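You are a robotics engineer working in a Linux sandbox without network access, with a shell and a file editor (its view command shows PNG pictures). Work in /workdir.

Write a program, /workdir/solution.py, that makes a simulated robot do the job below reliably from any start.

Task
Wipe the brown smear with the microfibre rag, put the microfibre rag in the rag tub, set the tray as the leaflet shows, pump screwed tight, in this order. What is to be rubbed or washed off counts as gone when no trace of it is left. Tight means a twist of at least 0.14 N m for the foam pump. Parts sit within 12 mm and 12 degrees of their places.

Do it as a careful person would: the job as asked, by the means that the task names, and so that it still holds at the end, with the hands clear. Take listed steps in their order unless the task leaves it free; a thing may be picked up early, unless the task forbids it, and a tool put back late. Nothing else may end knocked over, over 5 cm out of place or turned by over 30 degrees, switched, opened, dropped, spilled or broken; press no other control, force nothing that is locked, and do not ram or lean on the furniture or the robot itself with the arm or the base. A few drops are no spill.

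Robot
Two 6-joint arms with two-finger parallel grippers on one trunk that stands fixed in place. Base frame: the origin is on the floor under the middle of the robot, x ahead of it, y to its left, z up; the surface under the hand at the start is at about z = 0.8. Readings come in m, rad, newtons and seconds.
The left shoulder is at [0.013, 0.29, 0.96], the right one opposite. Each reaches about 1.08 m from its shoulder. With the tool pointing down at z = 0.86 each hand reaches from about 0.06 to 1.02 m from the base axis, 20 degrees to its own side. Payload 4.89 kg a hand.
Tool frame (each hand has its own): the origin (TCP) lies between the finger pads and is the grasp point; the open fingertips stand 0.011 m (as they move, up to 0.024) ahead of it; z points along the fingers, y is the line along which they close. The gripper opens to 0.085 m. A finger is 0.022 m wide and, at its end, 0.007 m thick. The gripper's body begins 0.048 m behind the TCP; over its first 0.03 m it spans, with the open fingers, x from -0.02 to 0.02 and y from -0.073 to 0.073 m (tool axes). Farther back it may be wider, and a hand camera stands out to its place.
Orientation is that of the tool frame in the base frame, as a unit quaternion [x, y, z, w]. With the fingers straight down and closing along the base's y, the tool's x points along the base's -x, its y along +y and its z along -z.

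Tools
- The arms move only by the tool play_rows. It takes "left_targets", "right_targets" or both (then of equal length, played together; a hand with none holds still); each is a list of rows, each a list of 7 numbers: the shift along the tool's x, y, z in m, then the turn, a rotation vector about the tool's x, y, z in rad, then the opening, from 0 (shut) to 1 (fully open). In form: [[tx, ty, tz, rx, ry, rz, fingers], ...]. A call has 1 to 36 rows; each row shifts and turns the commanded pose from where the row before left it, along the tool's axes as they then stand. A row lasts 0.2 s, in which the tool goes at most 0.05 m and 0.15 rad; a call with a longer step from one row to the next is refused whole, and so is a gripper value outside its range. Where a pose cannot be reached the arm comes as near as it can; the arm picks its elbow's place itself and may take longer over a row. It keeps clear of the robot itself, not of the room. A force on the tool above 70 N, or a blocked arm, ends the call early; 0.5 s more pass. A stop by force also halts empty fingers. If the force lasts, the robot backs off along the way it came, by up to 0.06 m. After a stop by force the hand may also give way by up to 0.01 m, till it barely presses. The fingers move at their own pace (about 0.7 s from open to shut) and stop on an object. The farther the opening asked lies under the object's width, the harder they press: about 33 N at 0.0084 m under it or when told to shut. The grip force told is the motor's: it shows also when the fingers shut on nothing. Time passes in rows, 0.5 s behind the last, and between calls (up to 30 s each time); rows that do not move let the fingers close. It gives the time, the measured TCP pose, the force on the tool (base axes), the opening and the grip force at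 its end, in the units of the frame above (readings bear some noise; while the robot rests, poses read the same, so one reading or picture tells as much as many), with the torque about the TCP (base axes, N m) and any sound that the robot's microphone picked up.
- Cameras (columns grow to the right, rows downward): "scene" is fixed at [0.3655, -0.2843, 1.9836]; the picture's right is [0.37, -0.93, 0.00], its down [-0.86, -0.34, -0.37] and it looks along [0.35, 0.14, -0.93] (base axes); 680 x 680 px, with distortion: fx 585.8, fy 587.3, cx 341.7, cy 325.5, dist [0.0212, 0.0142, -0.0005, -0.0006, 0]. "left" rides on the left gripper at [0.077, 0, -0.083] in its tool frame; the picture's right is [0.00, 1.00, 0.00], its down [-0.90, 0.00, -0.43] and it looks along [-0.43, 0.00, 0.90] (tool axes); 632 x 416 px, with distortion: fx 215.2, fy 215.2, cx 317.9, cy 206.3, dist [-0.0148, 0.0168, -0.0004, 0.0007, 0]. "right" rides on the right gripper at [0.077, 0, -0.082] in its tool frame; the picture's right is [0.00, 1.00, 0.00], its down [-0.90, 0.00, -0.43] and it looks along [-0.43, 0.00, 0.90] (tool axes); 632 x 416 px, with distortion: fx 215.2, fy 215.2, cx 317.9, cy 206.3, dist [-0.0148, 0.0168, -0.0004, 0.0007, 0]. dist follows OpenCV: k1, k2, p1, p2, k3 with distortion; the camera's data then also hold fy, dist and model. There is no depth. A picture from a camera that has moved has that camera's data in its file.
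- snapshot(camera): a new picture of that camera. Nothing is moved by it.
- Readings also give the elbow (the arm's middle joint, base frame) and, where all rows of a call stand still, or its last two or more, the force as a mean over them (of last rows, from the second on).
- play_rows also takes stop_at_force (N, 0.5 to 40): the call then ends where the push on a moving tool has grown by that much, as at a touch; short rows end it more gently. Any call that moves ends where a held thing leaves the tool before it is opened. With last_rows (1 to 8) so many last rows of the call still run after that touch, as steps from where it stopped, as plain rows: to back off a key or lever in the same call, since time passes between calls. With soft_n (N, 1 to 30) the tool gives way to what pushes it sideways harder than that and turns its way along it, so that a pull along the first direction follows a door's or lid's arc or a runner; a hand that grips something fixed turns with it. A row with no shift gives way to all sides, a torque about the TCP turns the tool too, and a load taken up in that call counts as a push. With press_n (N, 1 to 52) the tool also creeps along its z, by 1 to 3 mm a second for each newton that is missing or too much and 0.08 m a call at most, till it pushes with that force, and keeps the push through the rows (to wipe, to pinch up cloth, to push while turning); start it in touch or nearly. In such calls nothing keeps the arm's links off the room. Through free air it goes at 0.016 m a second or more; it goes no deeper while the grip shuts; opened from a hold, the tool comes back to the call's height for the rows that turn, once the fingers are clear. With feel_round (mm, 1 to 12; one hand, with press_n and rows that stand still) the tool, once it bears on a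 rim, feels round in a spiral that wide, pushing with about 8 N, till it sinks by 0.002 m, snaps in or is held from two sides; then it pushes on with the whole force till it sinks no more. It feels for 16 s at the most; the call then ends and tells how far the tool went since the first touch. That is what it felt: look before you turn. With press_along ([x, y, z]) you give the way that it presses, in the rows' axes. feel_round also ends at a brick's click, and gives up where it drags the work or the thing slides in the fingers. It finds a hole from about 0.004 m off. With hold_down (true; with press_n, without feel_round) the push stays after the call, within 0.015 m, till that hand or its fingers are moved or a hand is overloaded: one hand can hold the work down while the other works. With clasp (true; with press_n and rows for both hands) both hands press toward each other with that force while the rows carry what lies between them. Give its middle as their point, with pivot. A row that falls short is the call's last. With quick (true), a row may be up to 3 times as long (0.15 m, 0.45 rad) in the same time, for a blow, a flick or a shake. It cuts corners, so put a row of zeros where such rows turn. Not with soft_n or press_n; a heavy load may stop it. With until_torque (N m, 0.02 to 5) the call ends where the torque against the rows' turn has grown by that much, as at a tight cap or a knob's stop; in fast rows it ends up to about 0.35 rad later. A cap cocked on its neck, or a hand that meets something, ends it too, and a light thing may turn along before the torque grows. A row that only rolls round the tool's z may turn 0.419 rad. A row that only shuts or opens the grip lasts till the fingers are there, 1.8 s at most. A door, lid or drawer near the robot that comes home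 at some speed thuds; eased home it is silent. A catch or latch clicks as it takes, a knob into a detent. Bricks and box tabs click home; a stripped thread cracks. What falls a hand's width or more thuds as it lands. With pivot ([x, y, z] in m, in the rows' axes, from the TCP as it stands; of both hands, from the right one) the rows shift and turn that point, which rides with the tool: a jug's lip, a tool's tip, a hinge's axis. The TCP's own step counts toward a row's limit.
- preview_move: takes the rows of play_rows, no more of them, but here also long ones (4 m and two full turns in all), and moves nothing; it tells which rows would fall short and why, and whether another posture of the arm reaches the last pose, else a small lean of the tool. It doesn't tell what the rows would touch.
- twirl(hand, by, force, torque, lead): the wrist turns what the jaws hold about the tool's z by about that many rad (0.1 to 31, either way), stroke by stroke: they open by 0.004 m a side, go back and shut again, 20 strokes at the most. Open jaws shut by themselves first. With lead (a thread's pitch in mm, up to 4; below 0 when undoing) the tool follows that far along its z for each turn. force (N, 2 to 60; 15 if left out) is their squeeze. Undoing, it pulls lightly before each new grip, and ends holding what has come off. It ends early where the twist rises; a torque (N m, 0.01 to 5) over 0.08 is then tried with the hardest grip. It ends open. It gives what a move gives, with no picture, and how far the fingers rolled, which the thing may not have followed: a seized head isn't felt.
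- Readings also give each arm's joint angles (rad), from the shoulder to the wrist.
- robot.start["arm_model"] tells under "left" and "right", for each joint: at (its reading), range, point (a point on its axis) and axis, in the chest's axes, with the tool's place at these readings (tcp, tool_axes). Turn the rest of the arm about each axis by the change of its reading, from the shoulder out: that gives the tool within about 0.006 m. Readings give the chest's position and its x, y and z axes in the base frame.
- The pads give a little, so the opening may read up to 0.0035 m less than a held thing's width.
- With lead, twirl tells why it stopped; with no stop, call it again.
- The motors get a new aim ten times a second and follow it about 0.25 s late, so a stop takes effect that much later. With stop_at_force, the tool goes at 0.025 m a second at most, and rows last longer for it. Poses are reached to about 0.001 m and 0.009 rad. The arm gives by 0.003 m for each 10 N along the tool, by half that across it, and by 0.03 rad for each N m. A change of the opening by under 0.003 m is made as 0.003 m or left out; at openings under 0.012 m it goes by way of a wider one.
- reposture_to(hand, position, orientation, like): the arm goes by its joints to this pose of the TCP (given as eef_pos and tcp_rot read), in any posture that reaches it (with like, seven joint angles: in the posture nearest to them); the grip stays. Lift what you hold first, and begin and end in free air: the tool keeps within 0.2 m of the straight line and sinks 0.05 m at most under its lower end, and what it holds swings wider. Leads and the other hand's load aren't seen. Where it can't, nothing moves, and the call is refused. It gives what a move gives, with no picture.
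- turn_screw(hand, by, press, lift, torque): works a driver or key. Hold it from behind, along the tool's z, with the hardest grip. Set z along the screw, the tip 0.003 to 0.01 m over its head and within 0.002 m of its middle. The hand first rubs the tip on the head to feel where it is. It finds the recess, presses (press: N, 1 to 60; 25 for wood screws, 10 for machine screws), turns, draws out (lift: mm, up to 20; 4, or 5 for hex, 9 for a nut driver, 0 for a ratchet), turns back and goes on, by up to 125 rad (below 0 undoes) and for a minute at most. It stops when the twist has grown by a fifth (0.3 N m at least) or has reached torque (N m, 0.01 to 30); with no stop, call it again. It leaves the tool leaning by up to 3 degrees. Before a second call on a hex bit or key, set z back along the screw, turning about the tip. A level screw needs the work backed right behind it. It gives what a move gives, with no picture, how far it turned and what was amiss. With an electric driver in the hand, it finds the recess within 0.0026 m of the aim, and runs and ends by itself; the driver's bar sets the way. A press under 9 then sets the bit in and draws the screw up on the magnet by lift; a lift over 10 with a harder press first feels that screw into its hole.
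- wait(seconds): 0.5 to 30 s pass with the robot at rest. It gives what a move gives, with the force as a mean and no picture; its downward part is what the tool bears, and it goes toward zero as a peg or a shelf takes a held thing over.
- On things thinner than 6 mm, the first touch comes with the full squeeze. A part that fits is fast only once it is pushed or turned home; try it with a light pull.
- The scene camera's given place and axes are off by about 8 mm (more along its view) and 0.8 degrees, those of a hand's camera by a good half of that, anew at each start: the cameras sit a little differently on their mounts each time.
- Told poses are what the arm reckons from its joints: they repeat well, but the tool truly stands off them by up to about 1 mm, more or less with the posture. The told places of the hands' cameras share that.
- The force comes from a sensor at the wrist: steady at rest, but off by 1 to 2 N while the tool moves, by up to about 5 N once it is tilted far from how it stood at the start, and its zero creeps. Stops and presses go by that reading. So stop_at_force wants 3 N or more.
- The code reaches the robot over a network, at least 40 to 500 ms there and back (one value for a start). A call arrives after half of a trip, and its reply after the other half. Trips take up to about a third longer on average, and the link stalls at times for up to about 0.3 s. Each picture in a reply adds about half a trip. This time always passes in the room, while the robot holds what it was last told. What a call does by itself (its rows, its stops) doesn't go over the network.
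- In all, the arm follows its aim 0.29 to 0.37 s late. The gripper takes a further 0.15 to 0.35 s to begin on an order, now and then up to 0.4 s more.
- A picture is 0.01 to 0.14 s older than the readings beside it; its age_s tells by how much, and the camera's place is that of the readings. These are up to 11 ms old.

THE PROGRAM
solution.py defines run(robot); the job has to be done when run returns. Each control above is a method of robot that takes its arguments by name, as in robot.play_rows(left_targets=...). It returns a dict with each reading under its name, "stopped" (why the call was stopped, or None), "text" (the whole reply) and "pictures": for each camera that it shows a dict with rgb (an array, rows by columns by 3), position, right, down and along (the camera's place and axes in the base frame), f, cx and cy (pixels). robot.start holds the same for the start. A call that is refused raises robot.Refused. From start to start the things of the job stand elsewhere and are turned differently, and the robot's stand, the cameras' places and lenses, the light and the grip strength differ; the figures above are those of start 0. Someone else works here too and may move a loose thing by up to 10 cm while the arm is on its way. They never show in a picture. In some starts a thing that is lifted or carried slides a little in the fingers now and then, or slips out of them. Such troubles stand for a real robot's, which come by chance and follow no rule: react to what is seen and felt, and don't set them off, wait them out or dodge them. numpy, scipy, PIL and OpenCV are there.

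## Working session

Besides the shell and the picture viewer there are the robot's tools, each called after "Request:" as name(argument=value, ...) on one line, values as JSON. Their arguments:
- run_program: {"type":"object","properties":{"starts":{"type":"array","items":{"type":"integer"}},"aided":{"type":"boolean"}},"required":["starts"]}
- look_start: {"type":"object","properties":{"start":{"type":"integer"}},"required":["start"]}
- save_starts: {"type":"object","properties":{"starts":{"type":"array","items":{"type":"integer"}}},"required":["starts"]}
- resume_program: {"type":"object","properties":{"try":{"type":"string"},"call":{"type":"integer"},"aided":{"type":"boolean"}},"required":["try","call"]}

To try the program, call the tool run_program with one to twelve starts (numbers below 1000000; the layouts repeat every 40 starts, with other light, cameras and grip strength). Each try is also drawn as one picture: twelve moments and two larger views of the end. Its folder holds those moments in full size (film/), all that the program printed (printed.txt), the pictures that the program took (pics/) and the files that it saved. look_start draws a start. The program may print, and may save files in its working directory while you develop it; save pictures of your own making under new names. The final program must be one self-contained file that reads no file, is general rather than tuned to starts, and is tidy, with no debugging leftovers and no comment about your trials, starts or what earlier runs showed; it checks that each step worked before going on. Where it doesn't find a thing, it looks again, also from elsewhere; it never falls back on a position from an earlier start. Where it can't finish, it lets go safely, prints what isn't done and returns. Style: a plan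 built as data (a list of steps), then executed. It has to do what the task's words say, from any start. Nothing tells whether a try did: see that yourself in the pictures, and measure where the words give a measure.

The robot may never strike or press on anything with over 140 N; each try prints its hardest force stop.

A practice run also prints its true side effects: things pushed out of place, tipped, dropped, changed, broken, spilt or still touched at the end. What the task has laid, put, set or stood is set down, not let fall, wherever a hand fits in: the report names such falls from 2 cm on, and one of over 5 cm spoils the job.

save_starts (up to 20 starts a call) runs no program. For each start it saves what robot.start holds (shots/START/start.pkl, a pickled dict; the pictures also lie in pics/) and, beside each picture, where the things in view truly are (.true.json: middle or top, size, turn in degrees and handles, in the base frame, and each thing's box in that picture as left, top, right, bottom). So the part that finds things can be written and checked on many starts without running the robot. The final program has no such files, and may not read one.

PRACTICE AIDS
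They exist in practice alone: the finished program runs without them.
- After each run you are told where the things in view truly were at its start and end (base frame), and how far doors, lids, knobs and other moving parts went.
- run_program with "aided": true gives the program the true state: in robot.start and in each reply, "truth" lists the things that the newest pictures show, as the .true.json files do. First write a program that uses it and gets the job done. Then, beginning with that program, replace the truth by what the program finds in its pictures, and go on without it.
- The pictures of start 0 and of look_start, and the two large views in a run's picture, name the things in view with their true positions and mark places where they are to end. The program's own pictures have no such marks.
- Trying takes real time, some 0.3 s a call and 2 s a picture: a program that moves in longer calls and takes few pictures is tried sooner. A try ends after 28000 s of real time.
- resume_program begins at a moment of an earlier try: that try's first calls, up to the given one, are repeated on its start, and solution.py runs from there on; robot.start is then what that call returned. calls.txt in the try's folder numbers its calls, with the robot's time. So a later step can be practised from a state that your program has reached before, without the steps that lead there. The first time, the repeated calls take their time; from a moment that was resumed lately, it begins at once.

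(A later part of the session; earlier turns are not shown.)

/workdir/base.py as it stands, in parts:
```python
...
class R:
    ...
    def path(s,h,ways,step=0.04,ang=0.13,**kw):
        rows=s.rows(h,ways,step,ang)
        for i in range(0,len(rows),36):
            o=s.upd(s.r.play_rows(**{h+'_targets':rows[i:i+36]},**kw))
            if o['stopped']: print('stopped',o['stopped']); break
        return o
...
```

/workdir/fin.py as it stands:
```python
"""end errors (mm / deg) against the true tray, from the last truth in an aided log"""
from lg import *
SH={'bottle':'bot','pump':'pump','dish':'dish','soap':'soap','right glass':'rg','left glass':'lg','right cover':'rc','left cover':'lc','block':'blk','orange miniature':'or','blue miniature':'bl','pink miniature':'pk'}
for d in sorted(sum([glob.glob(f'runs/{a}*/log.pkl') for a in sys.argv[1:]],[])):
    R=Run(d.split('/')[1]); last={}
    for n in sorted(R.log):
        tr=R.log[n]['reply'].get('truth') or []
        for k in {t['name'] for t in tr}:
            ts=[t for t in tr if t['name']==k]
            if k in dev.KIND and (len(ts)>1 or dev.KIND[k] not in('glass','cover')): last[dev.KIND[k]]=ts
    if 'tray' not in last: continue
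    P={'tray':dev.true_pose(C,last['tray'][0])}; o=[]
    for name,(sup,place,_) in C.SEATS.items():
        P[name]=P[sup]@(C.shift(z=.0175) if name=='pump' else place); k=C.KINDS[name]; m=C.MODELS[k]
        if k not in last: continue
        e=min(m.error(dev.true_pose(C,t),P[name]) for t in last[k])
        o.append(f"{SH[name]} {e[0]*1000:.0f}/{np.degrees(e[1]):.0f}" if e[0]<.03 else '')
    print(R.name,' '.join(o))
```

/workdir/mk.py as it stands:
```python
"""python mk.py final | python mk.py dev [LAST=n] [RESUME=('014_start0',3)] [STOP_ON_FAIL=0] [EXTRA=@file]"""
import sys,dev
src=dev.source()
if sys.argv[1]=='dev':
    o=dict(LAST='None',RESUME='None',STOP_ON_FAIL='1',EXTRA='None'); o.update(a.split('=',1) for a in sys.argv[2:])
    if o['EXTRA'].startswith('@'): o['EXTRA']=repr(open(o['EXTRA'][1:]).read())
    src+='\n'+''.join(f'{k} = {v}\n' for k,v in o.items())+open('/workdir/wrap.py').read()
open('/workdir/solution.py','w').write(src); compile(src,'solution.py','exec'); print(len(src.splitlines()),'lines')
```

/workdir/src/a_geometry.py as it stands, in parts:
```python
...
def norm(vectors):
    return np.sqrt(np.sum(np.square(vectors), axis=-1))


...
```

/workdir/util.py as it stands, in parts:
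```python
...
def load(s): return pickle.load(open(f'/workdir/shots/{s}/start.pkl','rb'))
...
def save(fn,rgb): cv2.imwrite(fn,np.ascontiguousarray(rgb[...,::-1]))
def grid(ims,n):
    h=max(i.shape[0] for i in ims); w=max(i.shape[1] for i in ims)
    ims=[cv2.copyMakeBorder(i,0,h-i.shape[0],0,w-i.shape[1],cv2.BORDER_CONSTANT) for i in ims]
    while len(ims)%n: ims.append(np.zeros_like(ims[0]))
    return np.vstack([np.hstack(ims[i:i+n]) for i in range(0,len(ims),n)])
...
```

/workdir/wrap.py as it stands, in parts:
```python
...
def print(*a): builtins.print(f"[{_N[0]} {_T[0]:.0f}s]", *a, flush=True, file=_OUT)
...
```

Request:
resume_program(try="038_start1402", call=272, aided=true)

```text
start 1402: the program ran to its end; ended at 875 s after 157 calls; force stops 0; side effects: none; picture: runs/051_start1402/film.png
truly, at the start (base frame, m): microfibre rag middle [0.609, -0.137, 0.807], its own corners [[0.506, -0.094, 0.805], [0.502, -0.106, 0.808], [0.7, -0.083, 0.807], [0.704, -0.082, 0.805]], 54% lying open; brown smear middle [0.628, 0.185, 0.8], turned -90.0 degrees; tub top [0.65, 0.436, 0.804], turned -58.0 degrees; guest tray middle [0.613, -0.137, 0.812], turned -93.0 degrees; foam wash bottle middle [0.828, -0.518, 0.862], turned -109.0 degrees; miniature block middle [0.529, -0.404, 0.812], turned 138.0 degrees; body lotion miniature middle [0.679, -0.619, 0.841], turned 40.0 degrees; mouth rinse miniature middle [0.897, -0.574, 0.841], turned -127.0 degrees; face gel miniature middle [0.446, -0.502, 0.841], turned -28.0 degrees; tooth glass middle [0.863, 0.17, 0.843], turned -21.0 degrees; glass cover middle [0.642, 0.154, 0.808], turned 104.0 degrees; tooth glass middle [0.847, 0.282, 0.843], turned -173.0 degrees; glass cover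 middle [0.7, 0.243, 0.808], turned -5.0 degrees; china dish middle [0.74, -0.493, 0.808], turned 93.0 degrees; guest soap middle [0.888, -0.422, 0.811], turned -54.0 degrees; foam pump middle [0.758, -0.493, 0.819], turned -25.0 degrees
truly, at the end (base frame, m): microfibre rag middle [0.646, 0.446, 0.815], its own corners [[0.621, 0.458, 0.805], [0.599, 0.445, 0.807], [0.632, 0.503, 0.807], [0.638, 0.507, 0.806]], 35% lying open; tub top [0.65, 0.436, 0.804], turned -58.0 degrees; guest tray middle [0.613, -0.137, 0.812], turned -93.0 degrees; foam wash bottle middle [0.697, -0.141, 0.866], turned -91.0 degrees; miniature block middle [0.534, -0.132, 0.816], turned 87.0 degrees; body lotion miniature middle [0.537, -0.093, 0.85], turned -94.0 degrees; mouth rinse miniature middle [0.534, -0.133, 0.85], turned -94.0 degrees; face gel miniature middle [0.532, -0.173, 0.85], turned -93.0 degrees; tooth glass middle [0.636, -0.049, 0.847], turned -127.0 degrees; glass cover middle [0.627, -0.228, 0.884], turned 73.0 degrees; tooth glass middle [0.627, -0.227, 0.847], turned 144.0 degrees; glass cover middle [0.636, -0.049, 0.884], turned -16.0 degrees; china dish middle [0.611, -0.137, 0.812], turned 87.0 degrees; guest soap middle [0.611, -0.138, 0.819], turned -94.0 degrees; foam pump middle [0.69, -0.141, 0.904], turned -90.0 degrees
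```

```bash
cd /workdir; export OMP_NUM_THREADS=1; cut -c1-200 runs/051_start1402/out.txt; python fin.py 051
```

```text
[274 612s] take left cover left cost 1.43 w 0.058 tilt 1 roll 1.1 to None
[288 633s] take left glass left cost 0.13 w 0.05 tilt 0 roll 0.9 to the tray
[302 656s] take left cover left cost 0.25 w 0.058 tilt 0 roll 2.3 to the left glass
[316 678s] glass off its mark [ 0.62875738 -0.03424033  0.8464931 ]
[323 693s] take left cover right cost 1.41 w 0.058 tilt 2 roll -0.6 to None
[337 714s] take left glass right cost 0.06 w 0.05 tilt 0 roll -0.6 to the tray
[351 735s] take left cover right cost 0.25 w 0.058 tilt 0 roll -0.7 to the left glass
[367 762s] take block right cost 0.24 w 0.042 tilt 0 roll 0.5 to the tray
[383 788s] take orange miniature right cost 0.19 w 0.027 tilt 0 roll 1.9 to the block
[399 819s] take blue miniature right cost 0.05 w 0.027 tilt 0 roll -1.5 to the block
[416 851s] take pink miniature right cost 0.19 w 0.027 tilt 0 roll -0.3 to the block
[428 872s] done: check the tray
[429 875s] done: clear the hands
[429 875s] NOT DONE [] real 220 cpu 22
051_start1402 bot 1/2 pump 0/3 dish 2/0 soap 2/1 rg 1/0 lg 1/0 rc 2/0 lc 1/0 blk 1/0 or 1/1 bl 0/1 pk 0/0
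```

```bash
cd /workdir; export OMP_NUM_THREADS=1; python mk.py final; python lint.py; cp solution.py final_052.py
grep -n "#" solution.py | grep -v "# ------" | cut -c1-170
```

```text
2306 lines
unused def run
long 0 120
292:# Colours are (log red/green, log blue/green, log brightness), taken against the counter's.
293:# Each paint: its colour in the light and in the shade, its scatter in hue and in brightness,
294:# and how common it is.
755:# Balls that fill the hand: x, y, z, radius, and the share of a fingertip's place that they add.
1211:# A cover is hooked over one side of the rim at a slant, drawn against it and levelled: its poses over its seat.
1871:# Each part's place: on what, where on it, and how deep within it.
1888:# Views of the whole counter (hand, x, y, yaw, pitch), and of the tray (hand, yaw, pitch).
```

Request:
run_program(starts=[2041,2045,2050,2054,2059,2064,2070,2076])

```text
start 2041: the program ran to its end; ended at 740 s after 357 calls; force stops 0; side effects: none; picture: runs/052_start2041/film.png
truly, at the start (base frame, m): microfibre rag middle [0.664, -0.097, 0.807], its own corners [[0.558, -0.059, 0.805], [0.555, -0.071, 0.808], [0.752, -0.039, 0.807], [0.756, -0.037, 0.805]], 53% lying open; brown smear middle [0.578, 0.185, 0.8], turned -90.0 degrees; tub top [0.729, 0.362, 0.804], turned -89.0 degrees; guest tray middle [0.668, -0.097, 0.812], turned -90.0 degrees; foam wash bottle middle [0.785, -0.438, 0.862], turned 43.0 degrees; miniature block middle [0.589, -0.347, 0.812], turned 84.0 degrees; body lotion miniature middle [0.593, -0.47, 0.841], turned -34.0 degrees; mouth rinse miniature middle [0.615, -0.558, 0.841], turned -105.0 degrees; face gel miniature middle [0.459, -0.364, 0.841], turned 70.0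 degrees; tooth glass middle [0.738, 0.109, 0.843], turned -78.0 degrees; glass cover middle [0.586, 0.151, 0.808], turned -25.0 degrees; tooth glass middle [0.687, 0.196, 0.843], turned 169.0 degrees; glass cover middle [0.916, 0.2, 0.808], turned -31.0 degrees; china dish middle [0.638, -0.655, 0.808], turned -125.0 degrees; guest soap middle [0.789, -0.586, 0.811], turned -134.0 degrees; foam pump middle [0.918, -0.502, 0.811], turned 82.0 degrees
truly, at the end (base frame, m): microfibre rag middle [0.729, 0.363, 0.817], its own corners [[0.671, 0.383, 0.805], [0.637, 0.332, 0.805], [0.756, 0.434, 0.808], [0.749, 0.432, 0.805]], 32% lying open; tub top [0.73, 0.368, 0.804], turned -91.0 degrees; guest tray middle [0.668, -0.097, 0.812], turned -90.0 degrees; foam wash bottle middle [0.751, -0.1, 0.866], turned -91.0 degrees; miniature block middle [0.589, -0.098, 0.816], turned 90.0 degrees; body lotion miniature middle [0.59, -0.058, 0.85], turned -91.0 degrees; mouth rinse miniature middle [0.589, -0.098, 0.85], turned -89.0 degrees; face gel miniature middle [0.59, -0.138, 0.85], turned -91.0 degrees; tooth glass middle [0.688, -0.186, 0.847], turned -87.0 degrees; glass cover middle [0.686, -0.009, 0.884], turned -50.0 degrees; tooth glass middle [0.687, -0.008, 0.847], turned 172.0 degrees; glass cover middle [0.687, -0.186, 0.884], turned -62.0 degrees; china dish middle [0.668, -0.097, 0.812], turned -90.0 degrees; guest soap middle [0.668, -0.098, 0.819], turned -90.0 degrees; foam pump middle [0.744, -0.1, 0.904], turned -84.0 degrees
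done: find the things
done: clear the smear
done: wipe the smear
done: put the rag in the tub
done: leave the tub in its place
done: leave the tray in its place
done: stand the bottle on the tray
done: put the pump in the bottle
the pump is tight after 9.4 rad, under a twist of 0.26 N m
done: screw the pump tight
done: put the bottle in its place
done: put the dish in its place
done: put the soap in its place
done: put the right glass in its place
the left glass is 0.032 m from where it was
the left glass is 0.062 m from where it was
done: put the left glass in its place
done: put the right cover in its place
done: put the left cover in its place
done: put the block in its place
done: put the orange miniature in its place
done: put the blue miniature in its place
done: put the pink miniature in its place
done: check the tray
done: clear the hands

start 2045: the program ran to its end; ended at 818 s after 392 calls; force stops 0; side effects: none; picture: runs/052_start2045/film.png
truly, at the start (base frame, m): microfibre rag middle [0.552, -0.109, 0.807], its own corners [[0.445, -0.075, 0.805], [0.442, -0.088, 0.808], [0.637, -0.047, 0.807], [0.641, -0.045, 0.805]], 53% lying open; brown smear middle [0.578, 0.185, 0.8], turned -90.0 degrees; tub top [0.742, 0.39, 0.804], turned -98.0 degrees; guest tray middle [0.556, -0.109, 0.812], turned -88.0 degrees; foam wash bottle middle [0.926, -0.409, 0.862], turned 95.0 degrees; miniature block middle [0.479, -0.411, 0.812], turned -97.0 degrees; body lotion miniature middle [0.645, -0.505, 0.841], turned -68.0 degrees; mouth rinse miniature middle [0.756, -0.447, 0.841], turned -99.0 degrees; face gel miniature middle [0.759, -0.544, 0.841], turned 140.0 degrees; tooth glass middle [0.794, 0.123, 0.843], turned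 -15.0 degrees; glass cover middle [0.559, 0.149, 0.808], turned -16.0 degrees; tooth glass middle [0.858, 0.229, 0.843], turned -53.0 degrees; glass cover middle [0.677, 0.138, 0.808], turned 136.0 degrees; china dish middle [0.608, -0.335, 0.808], turned 137.0 degrees; guest soap middle [0.912, -0.54, 0.811], turned -58.0 degrees; foam pump middle [0.631, -0.564, 0.811], turned -91.0 degrees
truly, at the end (base frame, m): microfibre rag middle [0.737, 0.399, 0.816], its own corners [[0.707, 0.435, 0.805], [0.687, 0.425, 0.805], [0.744, 0.448, 0.805], [0.734, 0.446, 0.805]], 33% lying open; tub top [0.742, 0.39, 0.804], turned -98.0 degrees; guest tray middle [0.556, -0.109, 0.812], turned -88.0 degrees; foam wash bottle middle [0.639, -0.102, 0.866], turned -91.0 degrees; miniature block middle [0.478, -0.111, 0.816], turned -88.0 degrees; body lotion miniature middle [0.477, -0.07, 0.85], turned -85.0 degrees; mouth rinse miniature middle [0.479, -0.11, 0.85], turned -89.0 degrees; face gel miniature middle [0.48, -0.151, 0.85], turned -89.0 degrees; tooth glass middle [0.582, -0.199, 0.847], turned -13.0 degrees; glass cover middle [0.572, -0.02, 0.884], turned -29.0 degrees; tooth glass middle [0.571, -0.02, 0.847], turned -80.0 degrees; glass cover middle [0.582, -0.2, 0.884], turned 128.0 degrees; china dish middle [0.555, -0.109, 0.812], turned 93.0 degrees; guest soap middle [0.557, -0.108, 0.819], turned -88.0 degrees; foam pump middle [0.632, -0.102, 0.904], turned -92.0 degrees
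done: find the things
done: clear the smear
done: wipe the smear
done: put the rag in the tub
done: leave the tub in its place
done: leave the tray in its place
done: stand the bottle on the tray
done: put the pump in the bottle
the pump is tight after 9.5 rad, under a twist of 0.52 N m
done: screw the pump tight
done: put the bottle in its place
done: put the dish in its place
done: put the soap in its place
setback (put the right glass in its place): the right glass has slipped out of the fingers
setback (put the right glass in its place): the right glass has slipped out of the fingers
the right cover is 0.069 m from where it was
the right glass is 0.015 m from where it was
done: put the right glass in its place
done: put the left glass in its place
done: put the right cover in its place
done: put the left cover in its place
setback (put the block in its place): the block was not gripped: the fingers stand 0.0328 m apart
the block is 0.097 m from where it was
done: put the block in its place
done: put the orange miniature in its place
the blue miniature has caught 0.024 m above its place
done: put the blue miniature in its place
done: put the pink miniature in its place
done: check the tray
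done: clear the hands

start 2050: the program ran to its end; ended at 758 s after 350 calls; force stops 0; side effects: none; picture: runs/052_start2050/film.png
truly, at the start (base frame, m): microfibre rag middle [0.72, -0.014, 0.807], its own corners [[0.616, 0.028, 0.805], [0.613, 0.016, 0.808], [0.81, 0.041, 0.807], [0.814, 0.042, 0.805]], 53% lying open; brown smear middle [0.628, 0.285, 0.8], turned -90.0 degrees; tub top [0.686, 0.418, 0.804], turned -86.0 degrees; guest tray middle [0.724, -0.014, 0.812], turned -92.0 degrees; foam wash bottle middle [0.683, -0.445, 0.862], turned 36.0 degrees; miniature block middle [0.545, -0.531, 0.812], turned 116.0 degrees; body lotion miniature middle [0.879, -0.381, 0.841], turned 121.0 degrees; mouth rinse miniature middle [0.38, -0.252, 0.841], turned -110.0 degrees; face gel miniature middle [0.677, -0.263, 0.841], turned 90.0 degrees; tooth glass middle [0.592, 0.216, 0.843], turned 64.0 degrees; glass cover middle [0.713, 0.242, 0.808], turned 78.0 degrees; tooth glass middle [0.93, 0.292, 0.843], turned -33.0 degrees; glass cover middle [0.8, 0.25, 0.808], turned 4.0 degrees; china dish middle [0.828, -0.486, 0.808], turned -101.0 degrees; guest soap middle [0.971, -0.352, 0.811], turned 162.0 degrees; foam pump middle [0.514, -0.277, 0.811], turned -32.0 degrees
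truly, at the end (base frame, m): microfibre rag middle [0.694, 0.403, 0.815], its own corners [[0.696, 0.368, 0.805], [0.72, 0.368, 0.805], [0.652, 0.362, 0.805], [0.663, 0.363, 0.805]], 30% lying open; tub top [0.688, 0.429, 0.804], turned -89.0 degrees; guest tray middle [0.724, -0.014, 0.812], turned -92.0 degrees; foam wash bottle middle [0.808, -0.016, 0.866], turned -93.0 degrees; miniature block middle [0.646, -0.011, 0.816], turned 88.0 degrees; body lotion miniature middle [0.647, 0.028, 0.85], turned -93.0 degrees; mouth rinse miniature middle [0.646, -0.011, 0.85], turned -92.0 degrees; face gel miniature middle [0.644, -0.051, 0.85], turned -91.0 degrees; tooth glass middle [0.745, 0.074, 0.847], turned 54.0 degrees; glass cover middle [0.74, -0.104, 0.884], turned 80.0 degrees; tooth glass middle [0.739, -0.103, 0.847], turned -54.0 degrees; glass cover middle [0.744, 0.073, 0.884], turned -22.0 degrees; china dish middle [0.724, -0.014, 0.812], turned -92.0 degrees; guest soap middle [0.723, -0.014, 0.819], turned 88.0 degrees; foam pump middle [0.8, -0.015, 0.904], turned -95.0 degrees
done: find the things
done: clear the smear
done: wipe the smear
done: put the rag in the tub
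done: leave the tub in its place
done: leave the tray in its place
done: stand the bottle on the tray
the pump has caught 0.014 m above its place
done: put the pump in the bottle
the pump is tight after 9.4 rad, under a twist of 0.47 N m
done: screw the pump tight
done: put the bottle in its place
done: put the dish in its place
done: put the soap in its place
done: put the right glass in its place
done: put the left glass in its place
done: put the right cover in its place
done: put the left cover in its place
done: put the block in its place
done: put the orange miniature in its place
the blue miniature has caught 0.018 m above its place
the blue miniature has caught 0.018 m above its place
the blue miniature has caught 0.018 m above its place
done: put the blue miniature in its place
done: put the pink miniature in its place
done: check the tray
done: clear the hands

start 2054: the program ran to its end; ended at 750 s after 376 calls; force stops 0; side effects: none; picture: runs/052_start2054/film.png
truly, at the start (base frame, m): microfibre rag middle [0.656, -0.103, 0.807], its own corners [[0.552, -0.06, 0.805], [0.548, -0.072, 0.808], [0.746, -0.05, 0.807], [0.751, -0.048, 0.805]], 53% lying open; brown smear middle [0.578, 0.185, 0.8], turned -90.0 degrees; tub top [0.588, 0.433, 0.804], turned -72.0 degrees; guest tray middle [0.66, -0.104, 0.812], turned -93.0 degrees; foam wash bottle middle [0.682, -0.453, 0.862], turned -113.0 degrees; miniature block middle [0.674, -0.592, 0.812], turned -94.0 degrees; body lotion miniature middle [0.667, -0.351, 0.841], turned 18.0 degrees; mouth rinse miniature middle [0.846, -0.364, 0.841], turned 108.0 degrees; face gel miniature middle [0.465, -0.288, 0.841], turned 5.0 degrees; tooth glass middle [0.712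, 0.135, 0.843], turned 166.0 degrees; glass cover middle [0.518, 0.136, 0.808], turned 128.0 degrees; tooth glass middle [0.795, 0.271, 0.843], turned -175.0 degrees; glass cover middle [0.622, 0.272, 0.808], turned -103.0 degrees; china dish middle [0.524, -0.413, 0.808], turned -20.0 degrees; guest soap middle [0.775, -0.501, 0.811], turned 46.0 degrees; foam pump middle [0.904, -0.539, 0.811], turned 57.0 degrees
truly, at the end (base frame, m): microfibre rag middle [0.588, 0.442, 0.817], its own corners [[0.546, 0.462, 0.805], [0.529, 0.442, 0.805], [0.583, 0.501, 0.805], [0.582, 0.492, 0.805]], 33% lying open; tub top [0.588, 0.433, 0.804], turned -72.0 degrees; guest tray middle [0.66, -0.103, 0.812], turned -93.0 degrees; foam wash bottle middle [0.744, -0.11, 0.866], turned -92.0 degrees; miniature block middle [0.582, -0.101, 0.816], turned -93.0 degrees; body lotion miniature middle [0.583, -0.061, 0.85], turned -93.0 degrees; mouth rinse miniature middle [0.582, -0.101, 0.85], turned -91.0 degrees; face gel miniature middle [0.581, -0.141, 0.85], turned -91.0 degrees; tooth glass middle [0.674, -0.194, 0.847], turned 177.0 degrees; glass cover middle [0.684, -0.016, 0.884], turned 120.0 degrees; tooth glass middle [0.683, -0.016, 0.847], turned 164.0 degrees; glass cover middle [0.674, -0.193, 0.884], turned -112.0 degrees; china dish middle [0.66, -0.103, 0.812], turned 85.0 degrees; guest soap middle [0.659, -0.103, 0.819], turned 85.0 degrees; foam pump middle [0.736, -0.109, 0.904], turned -93.0 degrees; rag tub middle [0.588, 0.433, 0.822], turned -72.0 degrees
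done: find the things
setback (clear the smear): the right cover was not gripped: the fingers stand 0.0540 m apart
the right cover is 0.075 m from where it was
done: clear the smear
done: wipe the smear
done: put the rag in the tub
done: leave the tub in its place
done: leave the tray in its place
done: stand the bottle on the tray
done: put the pump in the bottle
the pump is tight after 9.4 rad, under a twist of 0.37 N m
done: screw the pump tight
done: put the bottle in its place
done: put the dish in its place
setback (put the soap in its place): the soap has slipped out of the fingers
the soap is 0.123 m from where it was
done: put the soap in its place
done: put the right glass in its place
done: put the left glass in its place
done: put the right cover in its place
done: put the left cover in its place
done: put the block in its place
done: put the orange miniature in its place
done: put the blue miniature in its place
done: put the pink miniature in its place
done: check the tray
done: clear the hands

start 2059: the program ran to its end; ended at 797 s after 340 calls; force stops 0; side effects: none; picture: runs/052_start2059/film.png
truly, at the start (base frame, m): microfibre rag middle [0.709, -0.1, 0.807], its own corners [[0.603, -0.062, 0.805], [0.6, -0.074, 0.808], [0.797, -0.042, 0.807], [0.801, -0.04, 0.805]], 53% lying open; brown smear middle [0.628, 0.185, 0.8], turned -90.0 degrees; tub top [0.826, 0.301, 0.804], turned -93.0 degrees; guest tray middle [0.713, -0.1, 0.812], turned -90.0 degrees; foam wash bottle middle [0.671, -0.622, 0.862], turned -122.0 degrees; miniature block middle [0.467, -0.267, 0.812], turned -149.0 degrees; body lotion miniature middle [0.84, -0.41, 0.841], turned 11.0 degrees; mouth rinse miniature middle [0.495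, -0.477, 0.841], turned 123.0 degrees; face gel miniature middle [0.895, -0.503, 0.841], turned 67.0 degrees; tooth glass middle [0.81, 0.17, 0.843], turned 2.0 degrees; glass cover middle [0.597, 0.122, 0.808], turned -83.0 degrees; tooth glass middle [0.908, 0.175, 0.843], turned 95.0 degrees; glass cover middle [0.598, 0.221, 0.808], turned 121.0 degrees; china dish middle [0.602, -0.394, 0.808], turned 174.0 degrees; guest soap middle [0.987, -0.501, 0.811], turned -115.0 degrees; foam pump middle [0.935, -0.371, 0.811], turned 65.0 degrees
truly, at the end (base frame, m): microfibre rag middle [0.826, 0.308, 0.816], its own corners [[0.799, 0.332, 0.805], [0.781, 0.326, 0.805], [0.869, 0.365, 0.805], [0.859, 0.355, 0.805]], 35% lying open; tub top [0.826, 0.301, 0.804], turned -93.0 degrees; guest tray middle [0.713, -0.1, 0.812], turned -90.0 degrees; foam wash bottle middle [0.796, -0.1, 0.866], turned -88.0 degrees; miniature block middle [0.636, -0.102, 0.816], turned -89.0 degrees; body lotion miniature middle [0.636, -0.062, 0.85], turned -88.0 degrees; mouth rinse miniature middle [0.636, -0.102, 0.85], turned -92.0 degrees; face gel miniature middle [0.636, -0.142, 0.85], turned -88.0 degrees; tooth glass middle [0.731, -0.011, 0.847], turned -16.0 degrees; glass cover middle [0.731, -0.011, 0.884], turned -115.0 degrees; tooth glass middle [0.731, -0.188, 0.847], turned 75.0 degrees; glass cover middle [0.732, -0.188, 0.884], turned 91.0 degrees; china dish middle [0.713, -0.101, 0.812], turned -89.0 degrees; guest soap middle [0.714, -0.1, 0.819], turned -89.0 degrees; foam pump middle [0.789, -0.1, 0.904], turned -87.0 degrees
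done: find the things
done: clear the smear
done: wipe the smear
done: put the rag in the tub
done: leave the tub in its place
done: leave the tray in its place
done: stand the bottle on the tray
setback (put the pump in the bottle): the pump was not gripped: stopped in row 14 (right hand): the force on the tool changed by as much as was asked; the commanded pose now lies on the row's line, as far along as the tool got
done: put the pump in the bottle
the pump is tight after 9.4 rad, under a twist of 0.26 N m
done: screw the pump tight
done: put the bottle in its place
done: put the dish in its place
done: put the soap in its place
done: put the right glass in its place
done: put the left glass in its place
done: put the right cover in its place
done: put the left cover in its place
done: put the block in its place
done: put the orange miniature in its place
the blue miniature has caught 0.019 m above its place
done: put the blue miniature in its place
done: put the pink miniature in its place
done: check the tray
done: clear the hands

start 2064: the program ran to its end; ended at 735 s after 338 calls; force stops 0; side effects: none; picture: runs/052_start2064/film.png
truly, at the start (base frame, m): microfibre rag middle [0.625, -0.185, 0.807], its own corners [[0.521, -0.142, 0.805], [0.517, -0.154, 0.808], [0.715, -0.131, 0.807], [0.719, -0.129, 0.805]], 53% lying open; brown smear middle [0.578, 0.085, 0.8], turned -90.0 degrees; tub top [0.688, 0.309, 0.804], turned -104.0 degrees; guest tray middle [0.629, -0.185, 0.812], turned -92.0 degrees; foam wash bottle middle [0.337, -0.519, 0.862], turned 162.0 degrees; miniature block middle [0.688, -0.69, 0.812], turned -142.0 degrees; body lotion miniature middle [0.625, -0.574, 0.841], turned -167.0 degrees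; mouth rinse miniature middle [0.59, -0.44, 0.841], turned -90.0 degrees; face gel miniature middle [0.571, -0.511, 0.841], turned 62.0 degrees; tooth glass middle [0.696, 0.052, 0.843], turned -77.0 degrees; glass cover middle [0.767, 0.152, 0.808], turned -77.0 degrees; tooth glass middle [0.841, 0.073, 0.843], turned -1.0 degrees; glass cover middle [0.56, 0.13, 0.808], turned 172.0 degrees; china dish middle [0.437, -0.634, 0.808], turned -37.0 degrees; guest soap middle [0.905, -0.489, 0.811], turned -142.0 degrees; foam pump middle [0.744, -0.531, 0.811], turned -82.0 degrees
truly, at the end (base frame, m): microfibre rag middle [0.685, 0.314, 0.817], its own corners [[0.676, 0.362, 0.805], [0.651, 0.357, 0.805], [0.765, 0.329, 0.805], [0.742, 0.336, 0.805]], 30% lying open; tub top [0.688, 0.309, 0.804], turned -104.0 degrees; guest tray middle [0.629, -0.185, 0.812], turned -92.0 degrees; foam wash bottle middle [0.712, -0.192, 0.866], turned -94.0 degrees; miniature block middle [0.551, -0.182, 0.816], turned -93.0 degrees; body lotion miniature middle [0.552, -0.143, 0.85], turned -91.0 degrees; mouth rinse miniature middle [0.551, -0.182, 0.85], turned -95.0 degrees; face gel miniature middle [0.549, -0.222, 0.85], turned -91.0 degrees; tooth glass middle [0.651, -0.096, 0.847], turned -85.0 degrees; glass cover middle [0.643, -0.276, 0.884], turned -103.0 degrees; tooth glass middle [0.642, -0.275, 0.847], turned -16.0 degrees; glass cover middle [0.651, -0.096, 0.884], turned 141.0 degrees; china dish middle [0.629, -0.185, 0.812], turned 87.0 degrees; guest soap middle [0.629, -0.185, 0.819], turned 88.0 degrees; foam pump middle [0.704, -0.192, 0.904], turned -92.0 degrees
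done: find the things
done: clear the smear
done: wipe the smear
done: put the rag in the tub
done: leave the tub in its place
done: leave the tray in its place
done: stand the bottle on the tray
done: put the pump in the bottle
the pump is tight after 9.4 rad, under a twist of 0.71 N m
done: screw the pump tight
done: put the bottle in its place
done: put the dish in its place
done: put the soap in its place
done: put the right glass in its place
done: put the left glass in its place
done: put the right cover in its place
done: put the left cover in its place
done: put the block in its place
done: put the orange miniature in its place
done: put the blue miniature in its place
done: put the pink miniature in its place
done: check the tray
done: clear the hands

start 2070: the program ran to its end; ended at 704 s after 332 calls; force stops 0; side effects: none; picture: runs/052_start2070/film.png
truly, at the start (base frame, m): microfibre rag middle [0.712, -0.081, 0.807], its own corners [[0.607, -0.041, 0.805], [0.604, -0.053, 0.808], [0.801, -0.025, 0.807], [0.805, -0.023, 0.805]], 54% lying open; brown smear middle [0.628, 0.185, 0.8], turned -90.0 degrees; tub top [0.61, 0.399, 0.804], turned -96.0 degrees; guest tray middle [0.716, -0.081, 0.812], turned -91.0 degrees; foam wash bottle middle [0.763, -0.595, 0.862], turned 85.0 degrees; miniature block middle [0.693, -0.361, 0.812], turned 57.0 degrees; body lotion miniature middle [0.738, -0.499, 0.841], turned 123.0 degrees; mouth rinse miniature middle [0.618, -0.502, 0.841], turned -143.0 degrees; face gel miniature middle [0.866, -0.515, 0.841], turned -11.0 degrees; tooth glass middle [0.556, 0.215, 0.843], turned -170.0 degrees; glass cover middle [0.649, 0.152, 0.808], turned -136.0 degrees; tooth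 glass middle [0.921, 0.139, 0.843], turned 141.0 degrees; glass cover middle [0.817, 0.283, 0.808], turned -167.0 degrees; china dish middle [0.613, -0.581, 0.808], turned 99.0 degrees; guest soap middle [0.94, -0.431, 0.811], turned 21.0 degrees; foam pump middle [0.521, -0.459, 0.811], turned -26.0 degrees
truly, at the end (base frame, m): microfibre rag middle [0.616, 0.399, 0.817], its own corners [[0.625, 0.344, 0.805], [0.642, 0.352, 0.806], [0.55, 0.368, 0.807], [0.553, 0.364, 0.805]], 31% lying open; tub top [0.61, 0.399, 0.804], turned -96.0 degrees; guest tray middle [0.717, -0.081, 0.812], turned -91.0 degrees; foam wash bottle middle [0.797, -0.081, 0.866], turned -91.0 degrees; miniature block middle [0.638, -0.081, 0.816], turned 89.0 degrees; body lotion miniature middle [0.638, -0.041, 0.85], turned -90.0 degrees; mouth rinse miniature middle [0.638, -0.081, 0.85], turned -91.0 degrees; face gel miniature middle [0.638, -0.121, 0.85], turned -90.0 degrees; tooth glass middle [0.736, 0.008, 0.847], turned 174.0 degrees; glass cover middle [0.736, 0.008, 0.884], turned -135.0 degrees; tooth glass middle [0.732, -0.171, 0.847], turned 118.0 degrees; glass cover middle [0.733, -0.171, 0.884], turned 152.0 degrees; china dish middle [0.716, -0.082, 0.812], turned 89.0 degrees; guest soap middle [0.718, -0.081, 0.819], turned 88.0 degrees; foam pump middle [0.79, -0.081, 0.904], turned -94.0 degrees; rag tub middle [0.61, 0.399, 0.822], turned -96.0 degrees
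done: find the things
done: clear the smear
done: wipe the smear
done: put the rag in the tub
done: leave the tub in its place
done: leave the tray in its place
done: stand the bottle on the tray
done: put the pump in the bottle
the pump is tight after 9.5 rad, under a twist of 0.51 N m
done: screw the pump tight
done: put the bottle in its place
done: put the dish in its place
done: put the soap in its place
done: put the right glass in its place
done: put the left glass in its place
done: put the right cover in its place
done: put the left cover in its place
done: put the block in its place
done: put the orange miniature in its place
done: put the blue miniature in its place
done: put the pink miniature in its place
done: check the tray
done: clear the hands

start 2076: the program ran to its end; ended at 815 s after 383 calls; force stops 0; side effects: none; picture: runs/052_start2076/film.png
truly, at the start (base frame, m): microfibre rag middle [0.705, -0.001, 0.807], its own corners [[0.598, 0.031, 0.805], [0.595, 0.019, 0.808], [0.79, 0.062, 0.807], [0.794, 0.064, 0.805]], 54% lying open; brown smear middle [0.628, 0.285, 0.8], turned -90.0 degrees; tub top [0.846, 0.474, 0.804], turned -94.0 degrees; guest tray middle [0.709, -0.001, 0.812], turned -87.0 degrees; foam wash bottle middle [0.84, -0.437, 0.862], turned -60.0 degrees; miniature block middle [0.478, -0.413, 0.812], turned -45.0 degrees; body lotion miniature middle [0.548, -0.289, 0.841], turned 162.0 degrees; mouth rinse miniature middle [0.793, -0.316, 0.841], turned -41.0 degrees; face gel miniature middle [0.647, -0.386, 0.841], turned -117.0 degrees; tooth glass middle [0.818, 0.326, 0.843], turned -61.0 degrees; glass cover middle [0.929, 0.28, 0.808], turned -113.0 degrees; tooth glass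 middle [0.663, 0.217, 0.843], turned -30.0 degrees; glass cover middle [0.571, 0.224, 0.808], turned -169.0 degrees; china dish middle [0.54, -0.541, 0.808], turned 114.0 degrees; guest soap middle [0.638, -0.234, 0.811], turned 33.0 degrees; foam pump middle [0.94, -0.299, 0.811], turned 51.0 degrees
truly, at the end (base frame, m): microfibre rag middle [0.849, 0.479, 0.819], its own corners [[0.809, 0.493, 0.805], [0.789, 0.478, 0.805], [0.86, 0.54, 0.807], [0.856, 0.538, 0.805]], 29% lying open; tub top [0.846, 0.474, 0.804], turned -94.0 degrees; guest tray middle [0.709, -0.001, 0.812], turned -87.0 degrees; foam wash bottle middle [0.794, -0.002, 0.866], turned -87.0 degrees; miniature block middle [0.629, -0.005, 0.816], turned -88.0 degrees; body lotion miniature middle [0.628, 0.035, 0.85], turned -88.0 degrees; mouth rinse miniature middle [0.628, -0.005, 0.85], turned -89.0 degrees; face gel miniature middle [0.631, -0.045, 0.85], turned -87.0 degrees; tooth glass middle [0.733, -0.089, 0.847], turned -81.0 degrees; glass cover middle [0.732, -0.089, 0.884], turned -149.0 degrees; tooth glass middle [0.723, 0.088, 0.847], turned -34.0 degrees; glass cover middle [0.723, 0.087, 0.884], turned -179.0 degrees; china dish middle [0.709, -0.001, 0.812], turned -87.0 degrees; guest soap middle [0.709, -0.001, 0.819], turned 93.0 degrees; foam pump middle [0.786, -0.002, 0.904], turned -87.0 degrees
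the pump is 0.014 m from where it was
done: find the things
done: clear the smear
done: wipe the smear
done: put the rag in the tub
done: leave the tub in its place
done: leave the tray in its place
done: stand the bottle on the tray
setback (put the pump in the bottle): the pump has slipped out of the fingers
done: put the pump in the bottle
the pump is tight after 9.5 rad, under a twist of 0.50 N m
done: screw the pump tight
done: put the bottle in its place
setback (put the dish in its place): the dish has slipped out of the fingers
done: put the dish in its place
done: put the soap in its place
done: put the right glass in its place
done: put the left glass in its place
done: put the right cover in its place
done: put the left cover in its place
done: put the block in its place
done: put the orange miniature in its place
done: put the blue miniature in its place
done: put the pink miniature in its place
done: check the tray
done: clear the hands
```

```bash
cd /workdir; export OMP_NUM_THREADS=1; cat > meas.py <<'EOF'
"""rows: start | smear xy | tray | bottle | block | 3 minis | glass,glass,cover,cover | dish | soap | pump  (mm, deg)"""
import sys,glob,json,os,cv2,numpy as np
from util import grid,save
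run=sys.argv[1]; ims=[]
for line in open(f'ends_{run}.txt'):
    s,*g=[p.split() for p in line.split('|')]; s=s[0]; g=[np.array(p,float) for p in g]
    smear,tray,bot,blk,minis,rnd,dish,soap,pump=g
    a=np.radians(tray[2]+90); Rm=np.array([[np.cos(a),-np.sin(a)],[np.sin(a),np.cos(a)]])
    def d(p,t): return np.linalg.norm(p[:2]-tray[:2]-Rm@t)
    def ang(p,per=360): return abs((p[2]-tray[2]+per/2)%per-per/2)
    ds=[d(bot,[84.8,0]),d(blk,[-79.4,0]),d(dish,[0,0]),d(soap,[0,0]),d(pump,[77.3,0])]+[d(m,[-79.4,y]) for m,y in zip(minis.reshape(3,3),(40,0,-40))]+[min(d(p,[17.6,y]) for y in(89,-89)) for p in rnd.reshape(4,2)]
    an=[ang(bot),ang(pump),ang(blk,180),ang(dish,180),ang(soap,180)]+[ang(m) for m in minis.reshape(3,3)]
    print(s,'worst %.1f mm, %.0f deg'%(max(ds),max(an)))
    P=np.r_[smear/1e3,.8]; c=[]
    for f in glob.glob(f'runs/{run}_start{s}/pics/*.json'):
        n=int(os.path.basename(f).split('_')[0]); j=json.load(open(f))
        if 'scene' in f or n<25 or 'position' not in j: continue
        v=P-j['position']; z=v@j['along']; u=np.array([v@j['right']/z*j['f']+j['cx'],v@j['down']/z*j['f']+j['cy']])
        if z>0 and abs(np.linalg.norm(v)-.33)<.1 and np.linalg.norm(u-[318,158])<14: c.append((n,f,u))
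    c.sort(key=lambda x:x[0])
    for n,f,u in (c[0],c[-1]):
        im=cv2.imread(f[:-5]+'.png')[...,::-1]; x,y=u.astype(int); im=cv2.resize(im[y-85:y+85,x-95:x+95],None,fx=1.5,fy=1.5); cv2.putText(im,f'{s}:{n}',(4,16),0,.55,(255,255,0),2); ims.append(im)
save('v/a.png',grid(ims,4))
EOF
cat > ends_052.txt <<'EOF'
2041|578 185|668 -97 -90|751 -100 -91|589 -98 90|590 -58 -91 589 -98 -89 590 -138 -91|688 -186 686 -9 687 -8 687 -186|668 -97 -90|668 -98 -90|744 -100 -84
2045|578 185|556 -109 -88|639 -102 -91|478 -111 -88|477 -70 -85 479 -110 -89 480 -151 -89|582 -199 572 -20 571 -20 582 -200|555 -109 93|557 -108 -88|632 -102 -92
2050|628 285|724 -14 -92|808 -16 -93|646 -11 88|647 28 -93 646 -11 -92 644 -51 -91|745 74 740 -104 739 -103 744 73|724 -14 -92|723 -14 88|800 -15 -95
2054|578 185|660 -103 -93|744 -110 -92|582 -101 -93|583 -61 -93 582 -101 -91 581 -141 -91|674 -194 684 -16 683 -16 674 -193|660 -103 85|659 -103 85|736 -109 -93
2059|628 185|713 -100 -90|796 -100 -88|636 -102 -89|636 -62 -88 636 -102 -92 636 -142 -88|731 -11 731 -11 731 -188 732 -188|713 -101 -89|714 -100 -89|789 -100 -87
2064|578 85|629 -185 -92|712 -192 -94|551 -182 -93|552 -143 -91 551 -182 -95 549 -222 -91|651 -96 643 -276 642 -275 651 -96|629 -185 87|629 -185 88|704 -192 -92
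2070|628 185|717 -81 -91|797 -81 -91|638 -81 89|638 -41 -90 638 -81 -91 638 -121 -90|736 8 736 8 732 -171 733 -171|716 -82 89|718 -81 88|790 -81 -94
2076|628 285|709 -1 -87|794 -2 -87|629 -5 -88|628 35 -88 628 -5 -89 631 -45 -87|733 -89 732 -89 723 88 723 87|709 -1 -87|709 -1 93|786 -2 -87
EOF
python meas.py 052
```

```text
2041 worst 3.5 mm, 6 deg
2045 worst 5.9 mm, 4 deg
2050 worst 2.1 mm, 3 deg
2054 worst 3.3 mm, 2 deg
2059 worst 3.1 mm, 3 deg
2064 worst 4.9 mm, 3 deg
2070 worst 5.0 mm, 3 deg
2076 worst 5.4 mm, 2 deg
```

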